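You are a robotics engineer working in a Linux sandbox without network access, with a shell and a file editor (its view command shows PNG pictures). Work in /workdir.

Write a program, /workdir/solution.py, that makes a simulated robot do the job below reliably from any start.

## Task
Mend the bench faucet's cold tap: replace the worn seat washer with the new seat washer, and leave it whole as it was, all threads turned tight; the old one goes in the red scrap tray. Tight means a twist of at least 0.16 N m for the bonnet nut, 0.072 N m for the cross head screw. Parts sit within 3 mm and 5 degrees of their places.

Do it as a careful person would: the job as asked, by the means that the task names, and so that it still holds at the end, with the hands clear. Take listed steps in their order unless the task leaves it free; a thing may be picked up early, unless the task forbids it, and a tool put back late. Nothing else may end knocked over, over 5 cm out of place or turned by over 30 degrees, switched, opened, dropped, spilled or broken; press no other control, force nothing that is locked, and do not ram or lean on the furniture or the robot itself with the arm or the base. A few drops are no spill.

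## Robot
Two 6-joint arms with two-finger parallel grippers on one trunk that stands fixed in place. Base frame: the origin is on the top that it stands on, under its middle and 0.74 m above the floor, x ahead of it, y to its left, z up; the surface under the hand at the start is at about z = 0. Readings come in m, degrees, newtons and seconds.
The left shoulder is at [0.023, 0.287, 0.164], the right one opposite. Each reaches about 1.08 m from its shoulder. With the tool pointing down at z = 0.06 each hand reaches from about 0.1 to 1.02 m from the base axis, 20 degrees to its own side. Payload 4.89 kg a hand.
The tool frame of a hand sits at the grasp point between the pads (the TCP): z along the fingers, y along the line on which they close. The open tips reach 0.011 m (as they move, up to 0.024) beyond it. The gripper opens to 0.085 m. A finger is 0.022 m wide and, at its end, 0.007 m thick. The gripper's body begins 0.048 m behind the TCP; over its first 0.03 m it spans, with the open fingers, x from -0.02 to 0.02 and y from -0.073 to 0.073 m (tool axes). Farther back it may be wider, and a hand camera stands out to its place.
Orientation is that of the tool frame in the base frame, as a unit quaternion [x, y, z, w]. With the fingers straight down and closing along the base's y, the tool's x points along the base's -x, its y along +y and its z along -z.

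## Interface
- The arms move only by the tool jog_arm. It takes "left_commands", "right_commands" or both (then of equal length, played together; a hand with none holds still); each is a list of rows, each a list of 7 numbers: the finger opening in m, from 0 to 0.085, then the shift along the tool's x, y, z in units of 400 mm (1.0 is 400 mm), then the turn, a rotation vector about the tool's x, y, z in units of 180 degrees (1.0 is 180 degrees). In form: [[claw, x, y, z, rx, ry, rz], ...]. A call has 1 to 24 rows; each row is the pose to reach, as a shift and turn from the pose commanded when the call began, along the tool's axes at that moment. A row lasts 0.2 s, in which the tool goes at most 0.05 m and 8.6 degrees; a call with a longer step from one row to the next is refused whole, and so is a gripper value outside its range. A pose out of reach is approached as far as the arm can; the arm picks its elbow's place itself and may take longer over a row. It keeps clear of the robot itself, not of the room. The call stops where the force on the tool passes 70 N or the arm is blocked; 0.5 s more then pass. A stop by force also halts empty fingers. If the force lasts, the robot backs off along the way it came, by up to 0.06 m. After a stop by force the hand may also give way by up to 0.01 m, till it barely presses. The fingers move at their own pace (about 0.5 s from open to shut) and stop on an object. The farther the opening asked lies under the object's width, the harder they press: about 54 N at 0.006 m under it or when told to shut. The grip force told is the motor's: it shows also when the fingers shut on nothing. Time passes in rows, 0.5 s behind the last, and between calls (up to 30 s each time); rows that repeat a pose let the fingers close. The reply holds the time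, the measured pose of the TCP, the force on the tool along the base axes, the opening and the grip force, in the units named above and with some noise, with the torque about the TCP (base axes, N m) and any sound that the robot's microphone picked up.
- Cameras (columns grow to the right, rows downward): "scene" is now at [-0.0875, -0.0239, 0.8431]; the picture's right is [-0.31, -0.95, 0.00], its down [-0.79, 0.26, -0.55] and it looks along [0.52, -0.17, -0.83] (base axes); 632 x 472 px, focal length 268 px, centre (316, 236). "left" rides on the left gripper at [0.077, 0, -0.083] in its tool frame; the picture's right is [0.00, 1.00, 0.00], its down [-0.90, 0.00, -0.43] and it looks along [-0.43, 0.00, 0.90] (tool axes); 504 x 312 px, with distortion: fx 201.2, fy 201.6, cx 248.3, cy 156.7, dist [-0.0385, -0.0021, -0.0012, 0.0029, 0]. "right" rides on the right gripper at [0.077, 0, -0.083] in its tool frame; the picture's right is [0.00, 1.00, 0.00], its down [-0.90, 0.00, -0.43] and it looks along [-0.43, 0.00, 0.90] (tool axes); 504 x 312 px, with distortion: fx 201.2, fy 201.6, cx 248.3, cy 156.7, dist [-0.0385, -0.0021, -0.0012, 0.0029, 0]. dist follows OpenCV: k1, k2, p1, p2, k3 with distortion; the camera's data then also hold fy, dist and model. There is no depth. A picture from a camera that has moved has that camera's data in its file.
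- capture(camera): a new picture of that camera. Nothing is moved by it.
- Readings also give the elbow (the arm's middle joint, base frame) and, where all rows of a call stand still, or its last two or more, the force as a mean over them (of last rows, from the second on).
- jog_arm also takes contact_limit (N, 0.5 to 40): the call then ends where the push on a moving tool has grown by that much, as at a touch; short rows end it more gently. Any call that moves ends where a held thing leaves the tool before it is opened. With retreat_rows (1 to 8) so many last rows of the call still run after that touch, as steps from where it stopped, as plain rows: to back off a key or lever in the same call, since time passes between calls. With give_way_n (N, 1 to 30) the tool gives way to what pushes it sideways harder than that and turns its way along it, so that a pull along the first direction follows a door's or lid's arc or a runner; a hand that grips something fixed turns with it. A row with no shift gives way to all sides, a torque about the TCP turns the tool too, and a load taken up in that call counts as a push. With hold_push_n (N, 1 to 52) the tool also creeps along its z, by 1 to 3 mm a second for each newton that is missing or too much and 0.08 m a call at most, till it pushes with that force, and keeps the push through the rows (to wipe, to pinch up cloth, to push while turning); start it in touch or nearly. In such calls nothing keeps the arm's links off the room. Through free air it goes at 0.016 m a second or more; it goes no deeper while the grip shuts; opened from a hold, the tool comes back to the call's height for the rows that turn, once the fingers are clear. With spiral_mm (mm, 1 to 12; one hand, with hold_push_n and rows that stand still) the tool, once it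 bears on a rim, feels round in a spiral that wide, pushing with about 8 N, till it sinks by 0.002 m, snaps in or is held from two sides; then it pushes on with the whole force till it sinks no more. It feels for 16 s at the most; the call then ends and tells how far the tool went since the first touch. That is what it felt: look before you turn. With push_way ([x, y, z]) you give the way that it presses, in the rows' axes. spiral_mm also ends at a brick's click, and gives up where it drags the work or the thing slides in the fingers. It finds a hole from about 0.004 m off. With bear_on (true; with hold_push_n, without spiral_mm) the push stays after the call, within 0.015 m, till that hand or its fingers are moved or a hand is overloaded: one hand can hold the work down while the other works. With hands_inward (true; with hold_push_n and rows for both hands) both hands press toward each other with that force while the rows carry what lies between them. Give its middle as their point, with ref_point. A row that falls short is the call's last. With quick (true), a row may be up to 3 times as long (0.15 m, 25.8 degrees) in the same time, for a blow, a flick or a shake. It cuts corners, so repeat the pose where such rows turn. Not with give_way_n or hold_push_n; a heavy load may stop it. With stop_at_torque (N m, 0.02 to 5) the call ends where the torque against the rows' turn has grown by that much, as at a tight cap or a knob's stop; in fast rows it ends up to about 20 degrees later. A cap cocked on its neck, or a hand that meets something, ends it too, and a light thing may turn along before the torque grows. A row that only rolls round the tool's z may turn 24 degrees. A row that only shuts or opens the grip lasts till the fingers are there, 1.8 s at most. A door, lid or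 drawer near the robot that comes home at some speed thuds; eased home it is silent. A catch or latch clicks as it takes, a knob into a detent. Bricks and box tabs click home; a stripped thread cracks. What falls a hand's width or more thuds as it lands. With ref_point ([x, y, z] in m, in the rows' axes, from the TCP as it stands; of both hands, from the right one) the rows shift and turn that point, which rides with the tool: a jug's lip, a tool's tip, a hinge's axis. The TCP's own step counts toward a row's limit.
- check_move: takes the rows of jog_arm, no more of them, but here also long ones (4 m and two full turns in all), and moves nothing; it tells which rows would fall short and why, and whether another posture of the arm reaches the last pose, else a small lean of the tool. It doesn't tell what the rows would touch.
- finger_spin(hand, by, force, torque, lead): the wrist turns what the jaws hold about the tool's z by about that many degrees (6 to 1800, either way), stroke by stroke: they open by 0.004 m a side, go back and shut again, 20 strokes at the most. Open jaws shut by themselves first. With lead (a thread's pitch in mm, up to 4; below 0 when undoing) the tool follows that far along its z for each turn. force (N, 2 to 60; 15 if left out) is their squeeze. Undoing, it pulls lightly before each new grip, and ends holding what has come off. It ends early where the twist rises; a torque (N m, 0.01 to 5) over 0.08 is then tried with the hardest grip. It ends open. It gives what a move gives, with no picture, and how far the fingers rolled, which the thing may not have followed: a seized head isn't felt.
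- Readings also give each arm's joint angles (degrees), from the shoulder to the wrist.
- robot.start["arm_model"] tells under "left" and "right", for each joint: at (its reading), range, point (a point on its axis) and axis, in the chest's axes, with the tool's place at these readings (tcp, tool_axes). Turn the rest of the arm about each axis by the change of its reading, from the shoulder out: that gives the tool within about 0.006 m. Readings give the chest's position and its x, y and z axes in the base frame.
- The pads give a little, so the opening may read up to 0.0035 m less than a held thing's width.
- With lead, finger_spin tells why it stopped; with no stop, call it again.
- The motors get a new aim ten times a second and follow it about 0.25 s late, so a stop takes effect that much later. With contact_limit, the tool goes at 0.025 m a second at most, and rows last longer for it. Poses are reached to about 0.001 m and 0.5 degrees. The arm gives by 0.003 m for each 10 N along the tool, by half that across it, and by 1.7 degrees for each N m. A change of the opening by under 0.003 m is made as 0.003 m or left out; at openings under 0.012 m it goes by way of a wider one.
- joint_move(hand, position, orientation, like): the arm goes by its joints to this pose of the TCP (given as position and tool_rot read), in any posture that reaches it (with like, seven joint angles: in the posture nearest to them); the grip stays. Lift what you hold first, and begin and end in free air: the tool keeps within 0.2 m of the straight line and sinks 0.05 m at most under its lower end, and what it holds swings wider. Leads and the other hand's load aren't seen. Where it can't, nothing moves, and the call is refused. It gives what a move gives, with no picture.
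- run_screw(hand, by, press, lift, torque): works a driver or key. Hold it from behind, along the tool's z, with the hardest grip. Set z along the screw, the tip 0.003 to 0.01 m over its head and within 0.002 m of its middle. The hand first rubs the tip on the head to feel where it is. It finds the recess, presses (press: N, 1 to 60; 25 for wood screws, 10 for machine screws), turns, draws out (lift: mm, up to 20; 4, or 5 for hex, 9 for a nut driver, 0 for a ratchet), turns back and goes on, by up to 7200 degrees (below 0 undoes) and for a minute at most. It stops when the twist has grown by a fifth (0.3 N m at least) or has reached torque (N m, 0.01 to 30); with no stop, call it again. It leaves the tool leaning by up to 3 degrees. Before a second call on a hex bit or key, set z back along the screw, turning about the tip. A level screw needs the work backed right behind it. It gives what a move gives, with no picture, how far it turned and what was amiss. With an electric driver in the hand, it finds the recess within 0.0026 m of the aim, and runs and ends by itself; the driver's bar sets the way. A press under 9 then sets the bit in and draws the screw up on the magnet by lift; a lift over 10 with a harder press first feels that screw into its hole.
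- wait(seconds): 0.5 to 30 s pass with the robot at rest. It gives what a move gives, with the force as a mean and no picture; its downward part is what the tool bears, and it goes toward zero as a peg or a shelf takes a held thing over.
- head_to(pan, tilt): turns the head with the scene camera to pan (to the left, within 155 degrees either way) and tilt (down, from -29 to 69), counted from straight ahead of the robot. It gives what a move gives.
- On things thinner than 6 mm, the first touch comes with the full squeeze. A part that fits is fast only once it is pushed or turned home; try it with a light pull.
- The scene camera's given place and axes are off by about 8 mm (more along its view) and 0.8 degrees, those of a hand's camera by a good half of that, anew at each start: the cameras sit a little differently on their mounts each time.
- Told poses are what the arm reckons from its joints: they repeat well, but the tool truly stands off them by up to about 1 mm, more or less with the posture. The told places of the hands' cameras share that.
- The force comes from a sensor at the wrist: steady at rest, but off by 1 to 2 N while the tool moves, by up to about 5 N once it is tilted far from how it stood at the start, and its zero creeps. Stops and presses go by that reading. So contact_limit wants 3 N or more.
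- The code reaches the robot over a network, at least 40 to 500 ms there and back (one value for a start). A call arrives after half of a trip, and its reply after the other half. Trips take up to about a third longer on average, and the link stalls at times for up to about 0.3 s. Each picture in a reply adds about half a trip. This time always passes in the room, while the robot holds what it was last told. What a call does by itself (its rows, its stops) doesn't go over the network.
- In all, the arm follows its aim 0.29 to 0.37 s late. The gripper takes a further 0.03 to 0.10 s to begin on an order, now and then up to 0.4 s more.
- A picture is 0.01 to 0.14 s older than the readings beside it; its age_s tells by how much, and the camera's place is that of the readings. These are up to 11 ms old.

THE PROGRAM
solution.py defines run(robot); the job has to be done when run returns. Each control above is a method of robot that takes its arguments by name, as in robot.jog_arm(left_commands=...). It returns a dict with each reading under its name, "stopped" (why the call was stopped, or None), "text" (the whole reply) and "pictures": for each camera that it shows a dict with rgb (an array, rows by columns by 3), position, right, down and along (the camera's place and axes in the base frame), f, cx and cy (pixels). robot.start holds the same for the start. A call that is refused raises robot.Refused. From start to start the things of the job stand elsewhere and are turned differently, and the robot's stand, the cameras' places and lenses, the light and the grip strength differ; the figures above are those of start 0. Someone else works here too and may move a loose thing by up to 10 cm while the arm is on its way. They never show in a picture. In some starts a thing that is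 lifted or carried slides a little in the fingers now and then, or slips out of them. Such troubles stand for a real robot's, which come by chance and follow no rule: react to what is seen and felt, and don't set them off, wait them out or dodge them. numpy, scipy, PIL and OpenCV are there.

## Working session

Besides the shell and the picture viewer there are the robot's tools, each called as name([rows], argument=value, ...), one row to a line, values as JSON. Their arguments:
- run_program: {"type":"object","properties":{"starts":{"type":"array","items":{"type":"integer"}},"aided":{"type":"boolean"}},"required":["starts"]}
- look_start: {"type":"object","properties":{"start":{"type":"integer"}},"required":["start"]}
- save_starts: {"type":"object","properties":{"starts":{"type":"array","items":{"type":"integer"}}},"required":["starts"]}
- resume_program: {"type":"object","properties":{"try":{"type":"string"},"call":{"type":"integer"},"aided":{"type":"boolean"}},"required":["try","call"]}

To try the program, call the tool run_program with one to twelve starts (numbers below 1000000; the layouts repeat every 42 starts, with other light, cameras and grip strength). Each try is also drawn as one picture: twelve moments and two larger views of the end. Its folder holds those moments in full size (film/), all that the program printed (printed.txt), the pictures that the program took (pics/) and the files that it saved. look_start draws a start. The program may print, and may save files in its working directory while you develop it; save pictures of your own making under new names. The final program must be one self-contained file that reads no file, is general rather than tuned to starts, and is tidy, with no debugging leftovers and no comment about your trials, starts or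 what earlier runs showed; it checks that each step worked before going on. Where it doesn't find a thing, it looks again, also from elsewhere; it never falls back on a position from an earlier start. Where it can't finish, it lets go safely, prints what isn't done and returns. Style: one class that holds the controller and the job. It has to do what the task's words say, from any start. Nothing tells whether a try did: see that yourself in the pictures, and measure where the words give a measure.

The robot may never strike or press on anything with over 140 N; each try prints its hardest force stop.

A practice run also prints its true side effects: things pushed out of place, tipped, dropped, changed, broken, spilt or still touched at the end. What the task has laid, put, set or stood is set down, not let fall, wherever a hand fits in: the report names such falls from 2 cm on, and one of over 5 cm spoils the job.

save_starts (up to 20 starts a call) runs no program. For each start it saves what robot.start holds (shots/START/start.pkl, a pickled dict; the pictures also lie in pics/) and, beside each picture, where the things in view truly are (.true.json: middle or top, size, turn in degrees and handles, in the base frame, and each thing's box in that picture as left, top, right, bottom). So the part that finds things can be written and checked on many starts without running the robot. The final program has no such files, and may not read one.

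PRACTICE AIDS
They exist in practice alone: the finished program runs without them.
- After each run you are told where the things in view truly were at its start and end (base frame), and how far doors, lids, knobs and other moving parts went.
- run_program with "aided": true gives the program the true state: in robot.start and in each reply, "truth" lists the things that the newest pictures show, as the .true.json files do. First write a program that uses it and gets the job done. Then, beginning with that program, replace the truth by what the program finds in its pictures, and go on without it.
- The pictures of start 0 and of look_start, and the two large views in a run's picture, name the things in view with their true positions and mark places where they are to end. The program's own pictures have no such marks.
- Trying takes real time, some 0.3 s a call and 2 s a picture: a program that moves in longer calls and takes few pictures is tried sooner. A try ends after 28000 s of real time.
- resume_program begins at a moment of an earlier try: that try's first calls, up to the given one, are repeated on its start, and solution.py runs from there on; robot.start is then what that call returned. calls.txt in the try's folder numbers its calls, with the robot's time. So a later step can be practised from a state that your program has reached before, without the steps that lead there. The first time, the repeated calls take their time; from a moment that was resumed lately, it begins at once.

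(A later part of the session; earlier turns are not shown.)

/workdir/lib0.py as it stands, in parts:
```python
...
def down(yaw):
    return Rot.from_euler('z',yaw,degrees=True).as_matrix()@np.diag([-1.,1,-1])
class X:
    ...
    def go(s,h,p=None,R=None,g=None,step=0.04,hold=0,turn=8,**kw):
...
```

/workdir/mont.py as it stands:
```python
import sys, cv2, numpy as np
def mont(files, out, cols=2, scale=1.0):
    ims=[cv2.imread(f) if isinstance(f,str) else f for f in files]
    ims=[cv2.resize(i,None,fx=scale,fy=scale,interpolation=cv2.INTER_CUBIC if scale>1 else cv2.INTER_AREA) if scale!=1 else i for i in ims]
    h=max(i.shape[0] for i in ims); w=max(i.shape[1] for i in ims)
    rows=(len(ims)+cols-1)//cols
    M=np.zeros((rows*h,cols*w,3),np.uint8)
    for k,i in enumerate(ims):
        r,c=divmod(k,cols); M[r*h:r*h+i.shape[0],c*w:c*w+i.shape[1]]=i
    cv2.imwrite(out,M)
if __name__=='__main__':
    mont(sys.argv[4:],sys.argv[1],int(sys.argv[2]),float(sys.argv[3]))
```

run_program(starts=[0,1,2,3,5,6,9,11,18,21,30,35], aided=true)

```text
start 0: the program ran to its end; ended at 42 s after 32 calls; force stops 0; side effects: none; picture: runs/023_start0/film.png
truly, at the start (base frame, m): bench faucet middle [0.255, 0.044, 0.077], turned -82.0 degrees; fluted cold handle middle [0.291, -0.002, 0.116], turned -82.0 degrees; blue button cap middle [0.291, -0.002, 0.144], turned -82.0 degrees; scrap top [0.316, -0.243, 0.004], turned -65.0 degrees; faucet leaflet middle [0.616, -0.011, 0.133], turned -86.0 degrees; short cross screwdriver middle [0.389, 0.34, 0.086], turned -87.0 degrees; red scrap tray middle [0.316, -0.243, 0.011], turned -65.0 degrees; faucet parts board middle [0.327, 0.357, 0.03], turned -87.0 degrees
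truly, at the end (base frame, m): bench faucet middle [0.255, 0.044, 0.077], turned -82.0 degrees; new seat washer middle [0.196, 0.218, 0.007], turned 3.0 degrees; fluted cold handle middle [0.291, -0.002, 0.116], turned -82.0 degrees; blue button cap middle [0.291, -0.002, 0.144], turned -82.0 degrees; scrap top [0.316, -0.243, 0.004], turned -65.0 degrees; short cross screwdriver middle [0.389, 0.34, 0.086], turned -87.0 degrees; faucet parts board middle [0.327, 0.357, 0.03], turned -87.0 degrees; red shop towel middle [0.323, -0.524, 0.018], its own corners [[0.279, -0.515, 0.001], [0.243, -0.582, 0.015], [0.361, -0.673, 0.003], [0.341, -0.397, 0.001]], 33% lying open
washer {'name': 'new seat washer', 'centre': [0.196, 0.218, 0.007], 'size': [0.014, 0.014, 0.011], 'yaw': 3.0, 'tilt': 90, 'foot_top_z': [-0.001, 0.015]} board [0.327, 0.357, 0.03] -87.0
real 32.289310455322266 42.0

start 1: the program ran to its end; ended at 48 s after 36 calls; force stops 0; side effects: none; picture: runs/023_start1/film.png
truly, at the start (base frame, m): bench faucet middle [0.37, -0.067, 0.077], turned -77.0 degrees; fluted cold handle middle [0.409, -0.11, 0.116], turned -77.0 degrees; blue button cap middle [0.409, -0.11, 0.144], turned -77.0 degrees; scrap top [0.302, -0.315, 0.004], turned -117.0 degrees; faucet leaflet middle [0.617, -0.075, 0.133], turned -90.0 degrees; short cross screwdriver middle [0.4, 0.221, 0.086], turned -86.0 degrees; red shop towel middle [0.323, -0.624, 0.018], its own corners [[0.279, -0.615, 0.001], [0.243, -0.682, 0.015], [0.362, -0.772, 0.003], [0.341, -0.497, 0.001]], 33% lying open
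truly, at the end (base frame, m): bench faucet middle [0.37, -0.067, 0.077], turned -77.0 degrees; new seat washer middle [0.237, 0.138, 0.015], turned -81.0 degrees; fluted cold handle middle [0.409, -0.11, 0.116], turned -77.0 degrees; blue button cap middle [0.409, -0.11, 0.144], turned -77.0 degrees; scrap top [0.302, -0.315, 0.004], turned -117.0 degrees; faucet parts board middle [0.337, 0.235, 0.03], turned -86.0 degrees; red shop towel middle [0.323, -0.624, 0.018], its own corners [[0.279, -0.615, 0.001], [0.243, -0.682, 0.015], [0.362, -0.772, 0.003], [0.341, -0.497, 0.001]], 33% lying open; faucet leaflet middle [0.617, -0.075, 0.133], turned -90.0 degrees
washer {'name': 'new seat washer', 'centre': [0.237, 0.138, 0.015], 'size': [0.014, 0.014, 0.011], 'yaw': -81.0, 'tilt': 0, 'foot_top_z': [0.009, 0.02]} board [0.337, 0.235, 0.03] -86.0
real 36.70559000968933 48.0

start 2: the program ran to its end; ended at 46 s after 36 calls; force stops 0; side effects: none; picture: runs/023_start2/film.png
truly, at the start (base frame, m): bench faucet middle [0.28, -0.101, 0.077], turned -89.0 degrees; fluted cold handle middle [0.31, -0.152, 0.116], turned -89.0 degrees; blue button cap middle [0.31, -0.152, 0.144], turned -89.0 degrees; scrap top [0.329, -0.403, 0.004], turned -112.0 degrees; faucet leaflet middle [0.621, -0.181, 0.133], turned -88.0 degrees; short cross screwdriver middle [0.352, 0.21, 0.086], turned -99.0 degrees; red shop towel middle [0.323, -0.674, 0.018], its own corners [[0.279, -0.665, 0.001], [0.243, -0.732, 0.015], [0.362, -0.822, 0.003], [0.341, -0.547, 0.001]], 33% lying open; red scrap tray middle [0.329, -0.403, 0.011], turned -112.0 degrees
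truly, at the end (base frame, m): bench faucet middle [0.28, -0.101, 0.077], turned -89.0 degrees; new seat washer middle [0.272, 0.081, 0.006], turned -123.0 degrees; fluted cold handle middle [0.31, -0.152, 0.116], turned -89.0 degrees; blue button cap middle [0.31, -0.152, 0.144], turned -89.0 degrees; scrap top [0.329, -0.403, 0.004], turned -112.0 degrees; faucet parts board middle [0.294, 0.239, 0.03], turned -99.0 degrees; red shop towel middle [0.323, -0.674, 0.018], its own corners [[0.279, -0.665, 0.001], [0.243, -0.732, 0.015], [0.362, -0.822, 0.003], [0.341, -0.547, 0.001]], 33% lying open; red scrap tray middle [0.329, -0.403, 0.011], turned -112.0 degrees; faucet leaflet middle [0.621, -0.181, 0.133], turned -88.0 degrees
washer {'name': 'new seat washer', 'centre': [0.272, 0.081, 0.006], 'size': [0.014, 0.014, 0.011], 'yaw': -123.0, 'tilt': 0, 'foot_top_z': [0.0, 0.011]} board [0.294, 0.239, 0.03] -99.0
real 34.89392399787903 45.5

start 3: the program ran to its end; ended at 8 s after 6 calls; force stops 0; side effects: none; picture: runs/023_start3/film.png
truly, at the start (base frame, m): bench faucet middle [0.232, -0.174, 0.077], turned -128.0 degrees; fluted cold handle middle [0.224, -0.231, 0.116], turned -128.0 degrees; blue button cap middle [0.224, -0.231, 0.144], turned -128.0 degrees; faucet leaflet middle [0.525, -0.143, 0.133], turned -90.0 degrees; short cross screwdriver middle [0.32, 0.138, 0.086], turned -89.0 degrees
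truly, at the end (base frame, m): bench faucet middle [0.232, -0.174, 0.077], turned -128.0 degrees; new seat washer middle [0.089, 0.104, 0.006], turned -39.0 degrees; fluted cold handle middle [0.224, -0.231, 0.116], turned -128.0 degrees; blue button cap middle [0.224, -0.231, 0.144], turned -128.0 degrees; scrap top [0.213, -0.446, 0.004], turned -88.0 degrees; short cross screwdriver middle [0.32, 0.138, 0.086], turned -89.0 degrees; faucet leaflet middle [0.525, -0.143, 0.133], turned -90.0 degrees; faucet parts board middle [0.259, 0.157, 0.03], turned -89.0 degrees
washer {'name': 'new seat washer', 'centre': [0.089, 0.104, 0.006], 'size': [0.014, 0.014, 0.011], 'yaw': -39.0, 'tilt': 0, 'foot_top_z': [0.0, 0.011]} board [0.259, 0.157, 0.03] -89.0
FAIL 'red scrap tray'
real 6.3924031257629395 7.6

start 5: the program crashed; ended at 6 s after 6 calls; force stops 0; side effects: none; picture: runs/023_start5/film.png
truly, at the start (base frame, m): bench faucet middle [0.306, 0.067, 0.077], turned -137.0 degrees; fluted cold handle middle [0.289, 0.011, 0.116], turned -137.0 degrees; blue button cap middle [0.289, 0.011, 0.144], turned -137.0 degrees; scrap top [0.34, -0.205, 0.004], turned -120.0 degrees; short cross screwdriver middle [0.445, 0.379, 0.086], turned -98.0 degrees; faucet leaflet middle [0.614, -0.009, 0.133], turned -92.0 degrees; faucet parts board middle [0.387, 0.407, 0.03], turned -98.0 degrees; red scrap tray middle [0.34, -0.205, 0.011], turned -120.0 degrees
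truly, at the end (base frame, m): bench faucet middle [0.306, 0.067, 0.077], turned -137.0 degrees; new seat washer middle [0.276, 0.421, 0.015], turned -169.0 degrees; fluted cold handle middle [0.289, 0.011, 0.116], turned -137.0 degrees; blue button cap middle [0.289, 0.011, 0.144], turned -137.0 degrees; scrap top [0.34, -0.205, 0.004], turned -120.0 degrees; short cross screwdriver middle [0.445, 0.379, 0.086], turned -98.0 degrees; red scrap tray middle [0.34, -0.205, 0.011], turned -120.0 degrees
Traceback (most recent call last):
  File "solution.py", line 107, in run
    w=T.get('new seat washer'); print('washer',w and {k:w[k] for k in w if k!='box'},'board',T['faucet parts board']['centre'],T['faucet parts board']['yaw'])
                                                                                             ~^^^^^^^^^^^^^^^^^^^^^^
KeyError: 'faucet parts board'

start 6: the program crashed; ended at 8 s after 6 calls; force stops 0; side effects: none; picture: runs/023_start6/film.png
truly, at the start (base frame, m): bench faucet middle [0.266, 0.115, 0.077], turned -56.0 degrees; fluted cold handle middle [0.319, 0.089, 0.116], turned -56.0 degrees; blue button cap middle [0.319, 0.089, 0.144], turned -56.0 degrees; scrap top [0.318, -0.134, 0.004], turned -96.0 degrees; short cross screwdriver middle [0.423, 0.468, 0.086], turned -90.0 degrees; faucet leaflet middle [0.624, 0.096, 0.133], turned -90.0 degrees; red scrap tray middle [0.318, -0.134, 0.011], turned -96.0 degrees; faucet parts board middle [0.362, 0.487, 0.03], turned -90.0 degrees
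truly, at the end (base frame, m): bench faucet middle [0.266, 0.115, 0.077], turned -56.0 degrees; new seat washer middle [0.231, 0.325, 0.006], turned 6.0 degrees; fluted cold handle middle [0.319, 0.089, 0.116], turned -56.0 degrees; blue button cap middle [0.319, 0.089, 0.144], turned -56.0 degrees; scrap top [0.318, -0.134, 0.004], turned -96.0 degrees; short cross screwdriver middle [0.423, 0.468, 0.086], turned -90.0 degrees; red scrap tray middle [0.318, -0.134, 0.011], turned -96.0 degrees; red shop towel middle [0.323, -0.424, 0.018], its own corners [[0.279, -0.415, 0.001], [0.243, -0.482, 0.015], [0.361, -0.573, 0.003], [0.341, -0.297, 0.001]], 33% lying open
Traceback (most recent call last):
  File "solution.py", line 107, in run
    w=T.get('new seat washer'); print('washer',w and {k:w[k] for k in w if k!='box'},'board',T['faucet parts board']['centre'],T['faucet parts board']['yaw'])
                                                                                             ~^^^^^^^^^^^^^^^^^^^^^^
KeyError: 'faucet parts board'

start 9: the program ran to its end; ended at 8 s after 6 calls; force stops 0; side effects: none; picture: runs/023_start9/film.png
truly, at the start (base frame, m): bench faucet middle [0.189, -0.094, 0.077], turned -103.0 degrees; new seat washer middle [0.171, 0.141, 0.015], turned 90.0 degrees; fluted cold handle middle [0.206, -0.15, 0.116], turned -103.0 degrees; blue button cap middle [0.206, -0.15, 0.144], turned -103.0 degrees; scrap top [0.259, -0.427, 0.004], turned -53.0 degrees; faucet leaflet middle [0.548, 0.014, 0.133], turned -90.0 degrees; short cross screwdriver middle [0.315, 0.206, 0.086], turned -97.0 degrees
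truly, at the end (base frame, m): bench faucet middle [0.189, -0.094, 0.077], turned -103.0 degrees; new seat washer middle [0.171, 0.141, 0.015], turned 90.0 degrees; fluted cold handle middle [0.206, -0.15, 0.116], turned -103.0 degrees; blue button cap middle [0.206, -0.15, 0.144], turned -103.0 degrees; scrap top [0.259, -0.427, 0.004], turned -53.0 degrees; short cross screwdriver middle [0.315, 0.206, 0.086], turned -97.0 degrees; faucet parts board middle [0.257, 0.233, 0.03], turned -97.0 degrees
washer {'name': 'new seat washer', 'centre': [0.171, 0.141, 0.015], 'size': [0.014, 0.014, 0.011], 'yaw': 90.0, 'tilt': 0, 'foot_top_z': [0.009, 0.02]} board [0.257, 0.233, 0.03] -97.0
FAIL 'red scrap tray'
real 8.333301067352295 7.2

start 11: the program ran to its end; ended at 8 s after 6 calls; force stops 0; side effects: none; picture: runs/023_start11/film.png
truly, at the start (base frame, m): bench faucet middle [0.205, -0.166, 0.077], turned -78.0 degrees; fluted cold handle middle [0.244, -0.21, 0.116], turned -78.0 degrees; blue button cap middle [0.244, -0.21, 0.144], turned -78.0 degrees; scrap top [0.244, -0.456, 0.004], turned -108.0 degrees; faucet leaflet middle [0.515, -0.215, 0.133], turned -90.0 degrees; short cross screwdriver middle [0.324, 0.135, 0.086], turned -90.0 degrees; red scrap tray middle [0.244, -0.456, 0.011], turned -108.0 degrees; red shop towel middle [0.223, -0.724, 0.018], its own corners [[0.179, -0.715, 0.001], [0.144, -0.782, 0.015], [0.262, -0.872, 0.003], [0.241, -0.597, 0.001]], 33% lying open
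truly, at the end (base frame, m): bench faucet middle [0.205, -0.166, 0.077], turned -78.0 degrees; new seat washer middle [0.086, 0.131, 0.006], turned 158.0 degrees; fluted cold handle middle [0.244, -0.21, 0.116], turned -78.0 degrees; blue button cap middle [0.244, -0.21, 0.144], turned -78.0 degrees; scrap top [0.244, -0.456, 0.004], turned -108.0 degrees; short cross screwdriver middle [0.324, 0.135, 0.086], turned -90.0 degrees; faucet leaflet middle [0.515, -0.215, 0.133], turned -90.0 degrees; faucet parts board middle [0.263, 0.154, 0.03], turned -90.0 degrees
washer {'name': 'new seat washer', 'centre': [0.086, 0.131, 0.006], 'size': [0.014, 0.014, 0.011], 'yaw': 158.0, 'tilt': 0, 'foot_top_z': [0.0, 0.011]} board [0.263, 0.154, 0.03] -90.0
FAIL 'red scrap tray'
real 7.945152997970581 7.4

start 18: the program ran to its end; ended at 9 s after 6 calls; force stops 0; side effects: none; picture: runs/023_start18/film.png
truly, at the start (base frame, m): bench faucet middle [0.288, -0.182, 0.077], turned -124.0 degrees; fluted cold handle middle [0.283, -0.24, 0.116], turned -124.0 degrees; blue button cap middle [0.283, -0.24, 0.144], turned -124.0 degrees; scrap top [0.345, -0.46, 0.004], turned -91.0 degrees; faucet leaflet middle [0.625, -0.16, 0.133], turned -90.0 degrees; short cross screwdriver middle [0.347, 0.126, 0.086], turned -101.0 degrees; red shop towel middle [0.323, -0.724, 0.018], its own corners [[0.279, -0.715, 0.001], [0.244, -0.782, 0.015], [0.362, -0.872, 0.003], [0.341, -0.597, 0.001]], 33% lying open; red scrap tray middle [0.345, -0.46, 0.011], turned -91.0 degrees; faucet parts board middle [0.291, 0.157, 0.03], turned -101.0 degrees
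truly, at the end (base frame, m): bench faucet middle [0.288, -0.182, 0.077], turned -124.0 degrees; new seat washer middle [0.191, 0.057, 0.015], turned 65.0 degrees; fluted cold handle middle [0.283, -0.24, 0.116], turned -124.0 degrees; blue button cap middle [0.283, -0.24, 0.144], turned -124.0 degrees; scrap top [0.345, -0.46, 0.004], turned -91.0 degrees; short cross screwdriver middle [0.347, 0.126, 0.086], turned -101.0 degrees; faucet parts board middle [0.291, 0.157, 0.03], turned -101.0 degrees
washer {'name': 'new seat washer', 'centre': [0.191, 0.057, 0.015], 'size': [0.014, 0.014, 0.011], 'yaw': 65.0, 'tilt': 0, 'foot_top_z': [0.009, 0.02]} board [0.291, 0.157, 0.03] -101.0
FAIL 'red scrap tray'
real 6.647599935531616 8.1

start 21: the program crashed; ended at 8 s after 6 calls; force stops 0; side effects: none; picture: runs/023_start21/film.png
truly, at the start (base frame, m): bench faucet middle [0.26, 0.196, 0.077], turned -52.0 degrees; new seat washer middle [0.188, 0.442, 0.015], turned 172.0 degrees; fluted cold handle middle [0.314, 0.174, 0.116], turned -52.0 degrees; blue button cap middle [0.314, 0.174, 0.144], turned -52.0 degrees; scrap top [0.253, -0.083, 0.004], turned -120.0 degrees; faucet leaflet middle [0.576, 0.221, 0.133], turned -91.0 degrees; short cross screwdriver middle [0.363, 0.529, 0.086], turned -94.0 degrees; red scrap tray middle [0.253, -0.083, 0.011], turned -120.0 degrees
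truly, at the end (base frame, m): bench faucet middle [0.26, 0.196, 0.077], turned -52.0 degrees; new seat washer middle [0.188, 0.442, 0.015], turned 172.0 degrees; fluted cold handle middle [0.314, 0.174, 0.116], turned -52.0 degrees; blue button cap middle [0.314, 0.174, 0.144], turned -52.0 degrees; scrap top [0.253, -0.083, 0.004], turned -120.0 degrees; red shop towel middle [0.273, -0.374, 0.018], its own corners [[0.229, -0.365, 0.001], [0.193, -0.432, 0.015], [0.311, -0.523, 0.003], [0.291, -0.247, 0.001]], 33% lying open; faucet leaflet middle [0.576, 0.221, 0.133], turned -91.0 degrees; short cross screwdriver middle [0.363, 0.529, 0.086], turned -94.0 degrees; red scrap tray middle [0.253, -0.083, 0.011], turned -120.0 degrees
Traceback (most recent call last):
  File "solution.py", line 107, in run
    w=T.get('new seat washer'); print('washer',w and {k:w[k] for k in w if k!='box'},'board',T['faucet parts board']['centre'],T['faucet parts board']['yaw'])
                                                                                             ~^^^^^^^^^^^^^^^^^^^^^^
KeyError: 'faucet parts board'

start 30: the program ran to its end; ended at 44 s after 31 calls; force stops 0; side effects: none; picture: runs/023_start30/film.png
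truly, at the start (base frame, m): bench faucet middle [0.31, -0.191, 0.077], turned -91.0 degrees; fluted cold handle middle [0.339, -0.242, 0.116], turned -91.0 degrees; blue button cap middle [0.339, -0.242, 0.144], turned -91.0 degrees; scrap top [0.3, -0.419, 0.004], turned -106.0 degrees; short cross screwdriver middle [0.32, 0.122, 0.086], turned -88.0 degrees; faucet leaflet middle [0.573, -0.146, 0.133], turned -87.0 degrees
truly, at the end (base frame, m): bench faucet middle [0.31, -0.191, 0.077], turned -91.0 degrees; new seat washer middle [0.153, 0.06, 0.015], turned 43.0 degrees; fluted cold handle middle [0.339, -0.242, 0.116], turned -91.0 degrees; blue button cap middle [0.339, -0.242, 0.144], turned -91.0 degrees; scrap top [0.3, -0.419, 0.004], turned -106.0 degrees; short cross screwdriver middle [0.32, 0.122, 0.086], turned -88.0 degrees; faucet parts board middle [0.258, 0.139, 0.03], turned -88.0 degrees; red shop towel middle [0.273, -0.724, 0.018], its own corners [[0.229, -0.715, 0.001], [0.194, -0.782, 0.015], [0.312, -0.872, 0.003], [0.291, -0.597, 0.001]], 33% lying open; red scrap tray middle [0.3, -0.419, 0.011], turned -106.0 degrees; faucet leaflet middle [0.573, -0.146, 0.133], turned -87.0 degrees
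washer {'name': 'new seat washer', 'centre': [0.153, 0.06, 0.015], 'size': [0.014, 0.014, 0.011], 'yaw': 43.0, 'tilt': 0, 'foot_top_z': [0.009, 0.02]} board [0.258, 0.139, 0.03] -88.0
FAIL stopped in row 4 (left hand): the arm was blocked (forearm on something outside); the commanded pose is now the measured one
real 33.05557417869568 43.9

start 35: the program crashed; ended at 8 s after 6 calls; force stops 0; side effects: none; picture: runs/023_start35/film.png
truly, at the start (base frame, m): bench faucet middle [0.265, 0.13, 0.077], turned -65.0 degrees; fluted cold handle middle [0.313, 0.096, 0.116], turned -65.0 degrees; blue button cap middle [0.313, 0.096, 0.144], turned -65.0 degrees; scrap top [0.303, -0.165, 0.004], turned -76.0 degrees; short cross screwdriver middle [0.419, 0.478, 0.086], turned -95.0 degrees; faucet leaflet middle [0.625, 0.14, 0.133], turned -90.0 degrees; faucet parts board middle [0.359, 0.503, 0.03], turned -95.0 degrees
truly, at the end (base frame, m): bench faucet middle [0.265, 0.13, 0.077], turned -65.0 degrees; new seat washer middle [0.174, 0.411, 0.006], turned -152.0 degrees; fluted cold handle middle [0.313, 0.096, 0.116], turned -65.0 degrees; blue button cap middle [0.313, 0.096, 0.144], turned -65.0 degrees; scrap top [0.303, -0.165, 0.004], turned -76.0 degrees; short cross screwdriver middle [0.419, 0.478, 0.086], turned -95.0 degrees; red scrap tray middle [0.303, -0.165, 0.011], turned -76.0 degrees; red shop towel middle [0.323, -0.424, 0.018], its own corners [[0.279, -0.415, 0.001], [0.243, -0.482, 0.015], [0.362, -0.572, 0.003], [0.341, -0.297, 0.001]], 33% lying open
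Traceback (most recent call last):
  File "solution.py", line 107, in run
    w=T.get('new seat washer'); print('washer',w and {k:w[k] for k in w if k!='box'},'board',T['faucet parts board']['centre'],T['faucet parts board']['yaw'])
                                                                                             ~^^^^^^^^^^^^^^^^^^^^^^
KeyError: 'faucet parts board'
```

```bash
cd /workdir; for d in runs/02[3-9]_* runs/03[0-4]_*; do echo $d; cat $d/printed.txt; done
```

```text
runs/023_start0
washer {'name': 'new seat washer', 'centre': [0.196, 0.218, 0.007], 'size': [0.014, 0.014, 0.011], 'yaw': 3.0, 'tilt': 90, 'foot_top_z': [-0.001, 0.015]} board [0.327, 0.357, 0.03] -87.0
real 32.289310455322266 42.0
runs/023_start1
washer {'name': 'new seat washer', 'centre': [0.237, 0.138, 0.015], 'size': [0.014, 0.014, 0.011], 'yaw': -81.0, 'tilt': 0, 'foot_top_z': [0.009, 0.02]} board [0.337, 0.235, 0.03] -86.0
real 36.70559000968933 48.0
runs/023_start11
washer {'name': 'new seat washer', 'centre': [0.086, 0.131, 0.006], 'size': [0.014, 0.014, 0.011], 'yaw': 158.0, 'tilt': 0, 'foot_top_z': [0.0, 0.011]} board [0.263, 0.154, 0.03] -90.0
FAIL 'red scrap tray'
real 7.945152997970581 7.4
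runs/023_start18
washer {'name': 'new seat washer', 'centre': [0.191, 0.057, 0.015], 'size': [0.014, 0.014, 0.011], 'yaw': 65.0, 'tilt': 0, 'foot_top_z': [0.009, 0.02]} board [0.291, 0.157, 0.03] -101.0
FAIL 'red scrap tray'
real 6.647599935531616 8.1
runs/023_start2
washer {'name': 'new seat washer', 'centre': [0.272, 0.081, 0.006], 'size': [0.014, 0.014, 0.011], 'yaw': -123.0, 'tilt': 0, 'foot_top_z': [0.0, 0.011]} board [0.294, 0.239, 0.03] -99.0
real 34.89392399787903 45.5
runs/023_start21
Traceback (most recent call last):
  File "solution.py", line 107, in run
    w=T.get('new seat washer'); print('washer',w and {k:w[k] for k in w if k!='box'},'board',T['faucet parts board']['centre'],T['faucet parts board']['yaw'])
                                                                                             ~^^^^^^^^^^^^^^^^^^^^^^
KeyError: 'faucet parts board'
runs/023_start3
washer {'name': 'new seat washer', 'centre': [0.089, 0.104, 0.006], 'size': [0.014, 0.014, 0.011], 'yaw': -39.0, 'tilt': 0, 'foot_top_z': [0.0, 0.011]} board [0.259, 0.157, 0.03] -89.0
FAIL 'red scrap tray'
real 6.3924031257629395 7.6
runs/023_start30
washer {'name': 'new seat washer', 'centre': [0.153, 0.06, 0.015], 'size': [0.014, 0.014, 0.011], 'yaw': 43.0, 'tilt': 0, 'foot_top_z': [0.009, 0.02]} board [0.258, 0.139, 0.03] -88.0
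FAIL stopped in row 4 (left hand): the arm was blocked (forearm on something outside); the commanded pose is now the measured one
real 33.05557417869568 43.9
runs/023_start35
Traceback (most recent call last):
  File "solution.py", line 107, in run
    w=T.get('new seat washer'); print('washer',w and {k:w[k] for k in w if k!='box'},'board',T['faucet parts board']['centre'],T['faucet parts board']['yaw'])
                                                                                             ~^^^^^^^^^^^^^^^^^^^^^^
KeyError: 'faucet parts board'
runs/023_start5
Traceback (most recent call last):
  File "solution.py", line 107, in run
    w=T.get('new seat washer'); print('washer',w and {k:w[k] for k in w if k!='box'},'board',T['faucet parts board']['centre'],T['faucet parts board']['yaw'])
                                                                                             ~^^^^^^^^^^^^^^^^^^^^^^
KeyError: 'faucet parts board'
runs/023_start6
Traceback (most recent call last):
  File "solution.py", line 107, in run
    w=T.get('new seat washer'); print('washer',w and {k:w[k] for k in w if k!='box'},'board',T['faucet parts board']['centre'],T['faucet parts board']['yaw'])
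                                                                                             ~^^^^^^^^^^^^^^^^^^^^^^
KeyError: 'faucet parts board'
runs/023_start9
washer {'name': 'new seat washer', 'centre': [0.171, 0.141, 0.015], 'size': [0.014, 0.014, 0.011], 'yaw': 90.0, 'tilt': 0, 'foot_top_z': [0.009, 0.02]} board [0.257, 0.233, 0.03] -97.0
FAIL 'red scrap tray'
real 8.333301067352295 7.2
runs/03[0-4]_*cat: 'runs/03[0-4]_*/printed.txt': No such file or directory
```

View /workdir/runs/023_start30/film.png

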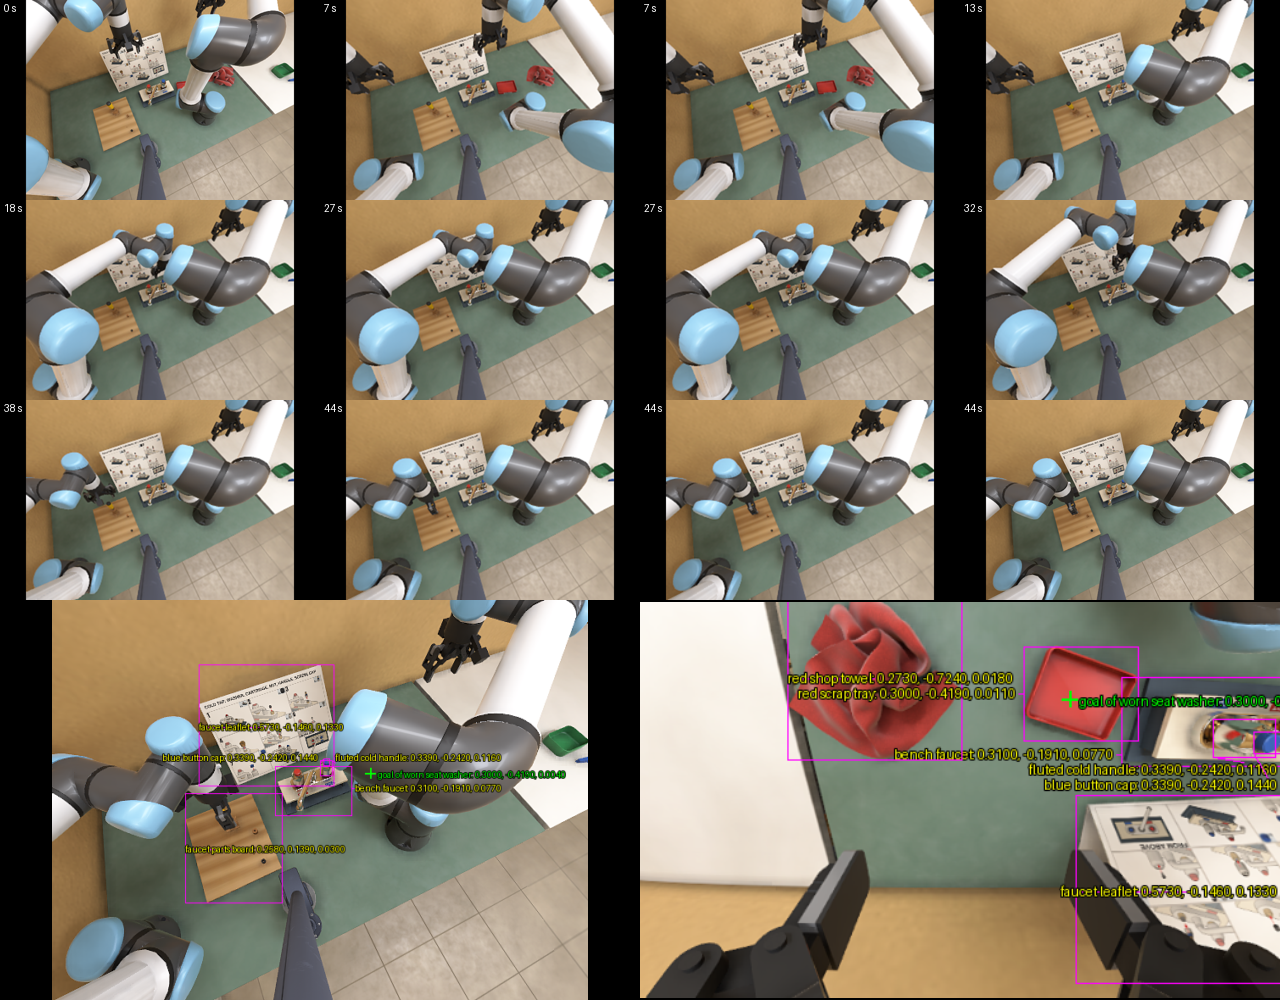

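```bash
cd /workdir && python - <<'E'
import pickle,pprint
st=pickle.load(open('shots/0/start.pkl','rb'))
pprint.pprint(st['arm_model'],width=200,compact=True)
print({k:v for k,v in st.items() if k not in('pictures','arm_model','text','truth')})
E
ls runs/023_start30/film
```

```text
{'left': {'at': [15.58, 6.21, 0.01, 87.49, 93.72, 89.96, 15.59],
          'axis': [[0.0, 0.0, -1.0], [0.2685, 0.9633, 0.0], [0.0, 0.0, 0.0], [0.2685, 0.9633, 0.0], [-0.2685, -0.9633, 0.0], [0.9633, -0.2685, 0.0002], [0.0, 0.0007, 1.0]],
          'point': [[0.06, 0.42, 0.0], [0.0229, 0.2871, 0.0], [0.0229, 0.2871, 0.0], [0.1024, 0.4009, 0.4225], [0.4792, 0.2959, 0.3972], [0.4451, 0.1735, 0.3972], [0.5415, 0.1466, 0.2972]],
          'range': [[-170.0, 170.0], [-95.0, 112.0], [0.0, 0.0], [2.0, 164.0], [-66.0, 273.0], [-170.0, 170.0], [-175.0, 175.0]],
          'slides': [False, False, False, False, False, False, False],
          'tcp': [0.5415, 0.1465, 0.1552],
          'tool_axes': [[-1.0, -0.0002, 0.0], [-0.0002, 1.0, -0.0007], [0.0, -0.0007, -1.0]]},
 'right': {'at': [3.27, 5.78, 0.0, 86.45, 92.15, 89.9, 3.31],
           'axis': [[0.0, 0.0, 1.0], [-0.057, 0.9984, 0.0], [0.0, 0.0, 0.0], [-0.057, 0.9984, 0.0], [0.057, -0.9984, 0.0], [-0.9984, -0.057, 0.0014], [-0.0015, 0.0017, -1.0]],
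           'point': [[0.06, -0.42, 0.0], [0.0521, -0.2822, 0.0], [0.0521, -0.2822, 0.0], [0.1024, -0.4106, 0.4229], [0.4934, -0.3883, 0.4076], [0.4862, -0.2615, 0.4076], [0.5859, -0.2556, 0.3074]],
           'range': [[-170.0, 170.0], [-95.0, 112.0], [0.0, 0.0], [2.0, 164.0], [-66.0, 273.0], [-170.0, 170.0], [-175.0, 175.0]],
           'slides': [False, False, False, False, False, False, False],
           'tcp': [0.5857, -0.2554, 0.1654],
           'tool_axes': [[-1.0, 0.0007, 0.0015], [0.0007, 1.0, 0.0017], [-0.0015, 0.0017, -1.0]]}}
{'stopped': None, 'time_s': 0.0, 'left_position': [0.5417, 0.1465, 0.3193], 'left_tool_rot': [0.0, 1.0, 0.0, 0.0], 'left_force': [0.3, 0.1, -0.2], 'left_torque': [-0.01, 0.03, 0.0], 'left_finger_gap': 0.0852, 'left_gripper_force': 0.1, 'left_joint angles': [15.6, 6.2, 0.0, 87.5, 93.7, 90.0, 15.6], 'left_elbow': [0.1019, 0.401, 0.587], 'right_position': [0.5856, -0.2553, 0.3294], 'right_tool_rot': [0.0, 1.0, 0.001, -0.001], 'right_force': [0.0, 0.0, 0.0], 'right_torque': [0.0, 0.0, 0.0], 'right_finger_gap': 0.0852, 'right_gripper_force': 0.2, 'right_joint angles': [3.3, 5.8, 0.0, 86.5, 92.2, 89.9, 3.3], 'right_elbow': [0.1019, -0.4109, 0.5871], 'chest position': [0.0001, 0.0002, 0.164], 'chest axes': [[1.0, 0.0, 0.0], [0.0, 1.0, 0.0], [0.0, 0.0, 1.0]], 'head pan, tilt': [-18.3, 56.5]}
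00_0s.png
01_7s.png
02_7s.png
03_13s.png
04_18s.png
05_27s.png
06_27s.png
07_32s.png
08_38s.png
09_44s.png
10_44s.png
11_44s.png
```

```bash
cd /workdir && cat > geo.py <<'E'
import numpy as np, cv2, pickle, json
def project(p,P):
    P=np.asarray(P,float); d=P-np.asarray(p['position'])
    x=d@np.asarray(p['right']); y=d@np.asarray(p['down']); z=d@np.asarray(p['along'])
    z=np.maximum(z,1e-3); x=x/z; y=y/z
    if p.get('dist') is not None:
        k1,k2,p1,p2,k3=p['dist']; r=np.minimum(x*x+y*y,3); s=1+k1*r+k2*r*r+k3*r**3
        x,y=x*s+2*p1*x*y+p2*(r+2*x*x),y*s+p1*(r+2*y*y)+2*p2*x*y
    return np.stack([p['cx']+p['f']*x,p['cy']+p.get('fy',p['f'])*y],-1)
def ortho(p,x0,x1,y0,y1,res,z=0):
    xs=np.arange(x1,x0,-res); ys=np.arange(y1,y0,-res)
    P=np.stack([*np.meshgrid(xs,ys,indexing='ij'),np.full((len(xs),len(ys)),z)],-1)
    uv=project(p,P).astype(np.float32)
    return cv2.remap(p['rgb'],uv[...,0],uv[...,1],cv2.INTER_LINEAR)
E
python - <<'E'
from geo import *
from mont import mont
ims=[]
for s in (30,3,0,21,11,6):
    p=pickle.load(open(f'shots/{s}/start.pkl','rb'))['pictures']['scene']
    o=ortho(p,-0.2,0.9,-0.3,1.1,0.0025)[:,:,::-1].copy()
    for y in np.arange(-0.2,1.11,0.1):
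        c=int((1.1-y)/0.0025); cv2.line(o,(c,0),(c,439),(255,255,255),1) if abs(y*10%2)<0.01 or abs(y*10%2-2)<0.01 else None; cv2.putText(o,'%.1f'%y,(c-10,12),0,0.4,(0,0,255))
    for x in np.arange(-0.2,0.9,0.2):
        r=int((0.9-x)/0.0025); cv2.line(o,(0,r),(559,r),(255,255,255),1); cv2.putText(o,'%.1f'%x,(2,r-2),0,0.4,(0,0,255))
    ims.append(o)
mont(ims,'v/m.png',3,1)
E
```

```text
(no output)
```

View /workdir/v/m.png

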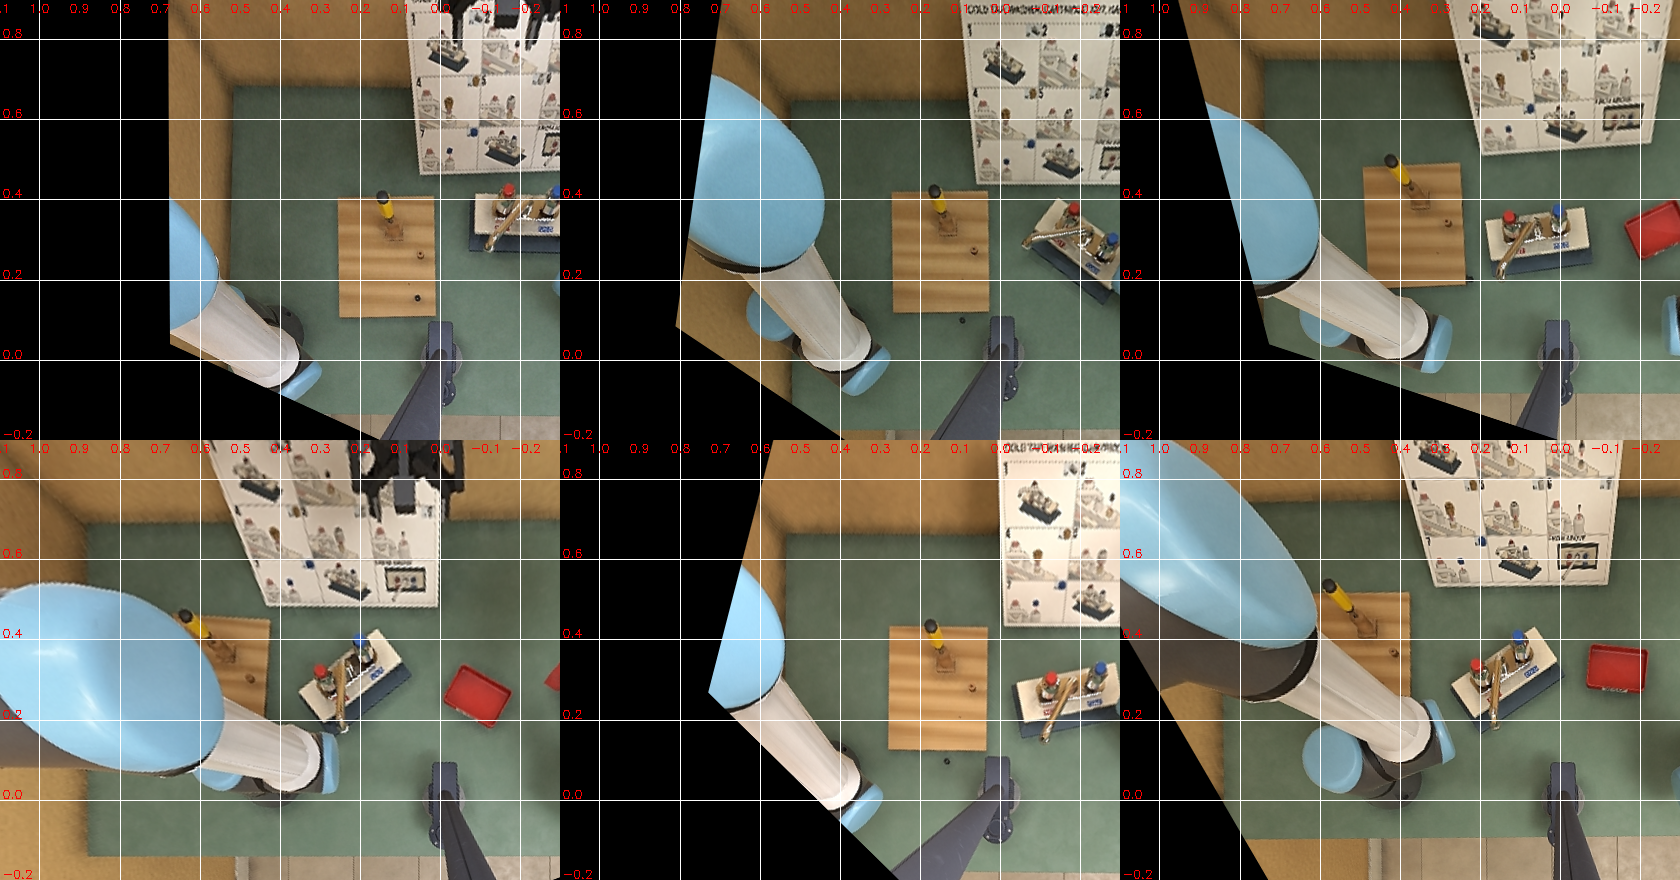

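```bash
cd /workdir && cat lib0.py > solution.py && cat >> solution.py <<'E'
def run(robot):
    x=X(robot); Z=np.array([0,0,1.]); T={}
    def pic(h,name):
        t=x.r.capture(camera=h); p=t['pictures'][h]
        cv2.imwrite(f'x_{name}.png',p['rgb'][:,:,::-1])
        if h!='scene': t['pose']=(x.last[h+'_position'],x.last[h+'_tool_rot']); t['gap']=x.last[h+'_finger_gap']
        pickle.dump(t,open(f'x_{name}.pkl','wb'))
        for o in t['truth']: T[o['name']]=o
    for o in robot.start['truth']: T[o['name']]=o
    R=down(0)@Rot.from_euler('y',12,degrees=True).as_matrix()
    for h,y in sorted([('left',0.25),('right',-0.25)],key=lambda a:-abs(a[1]-x.p[a[0]][1])*np.sign(a[1]*(a[1]-x.p[a[0]][1]))):
        x.go(h,[0.34,y,0.40],R,step=0.045)
    pic('left','overL'); pic('right','overR'); pic('scene','overS')
    pickle.dump(T,open('x_truth.pkl','wb'))
E
```

```text
(no output)
```

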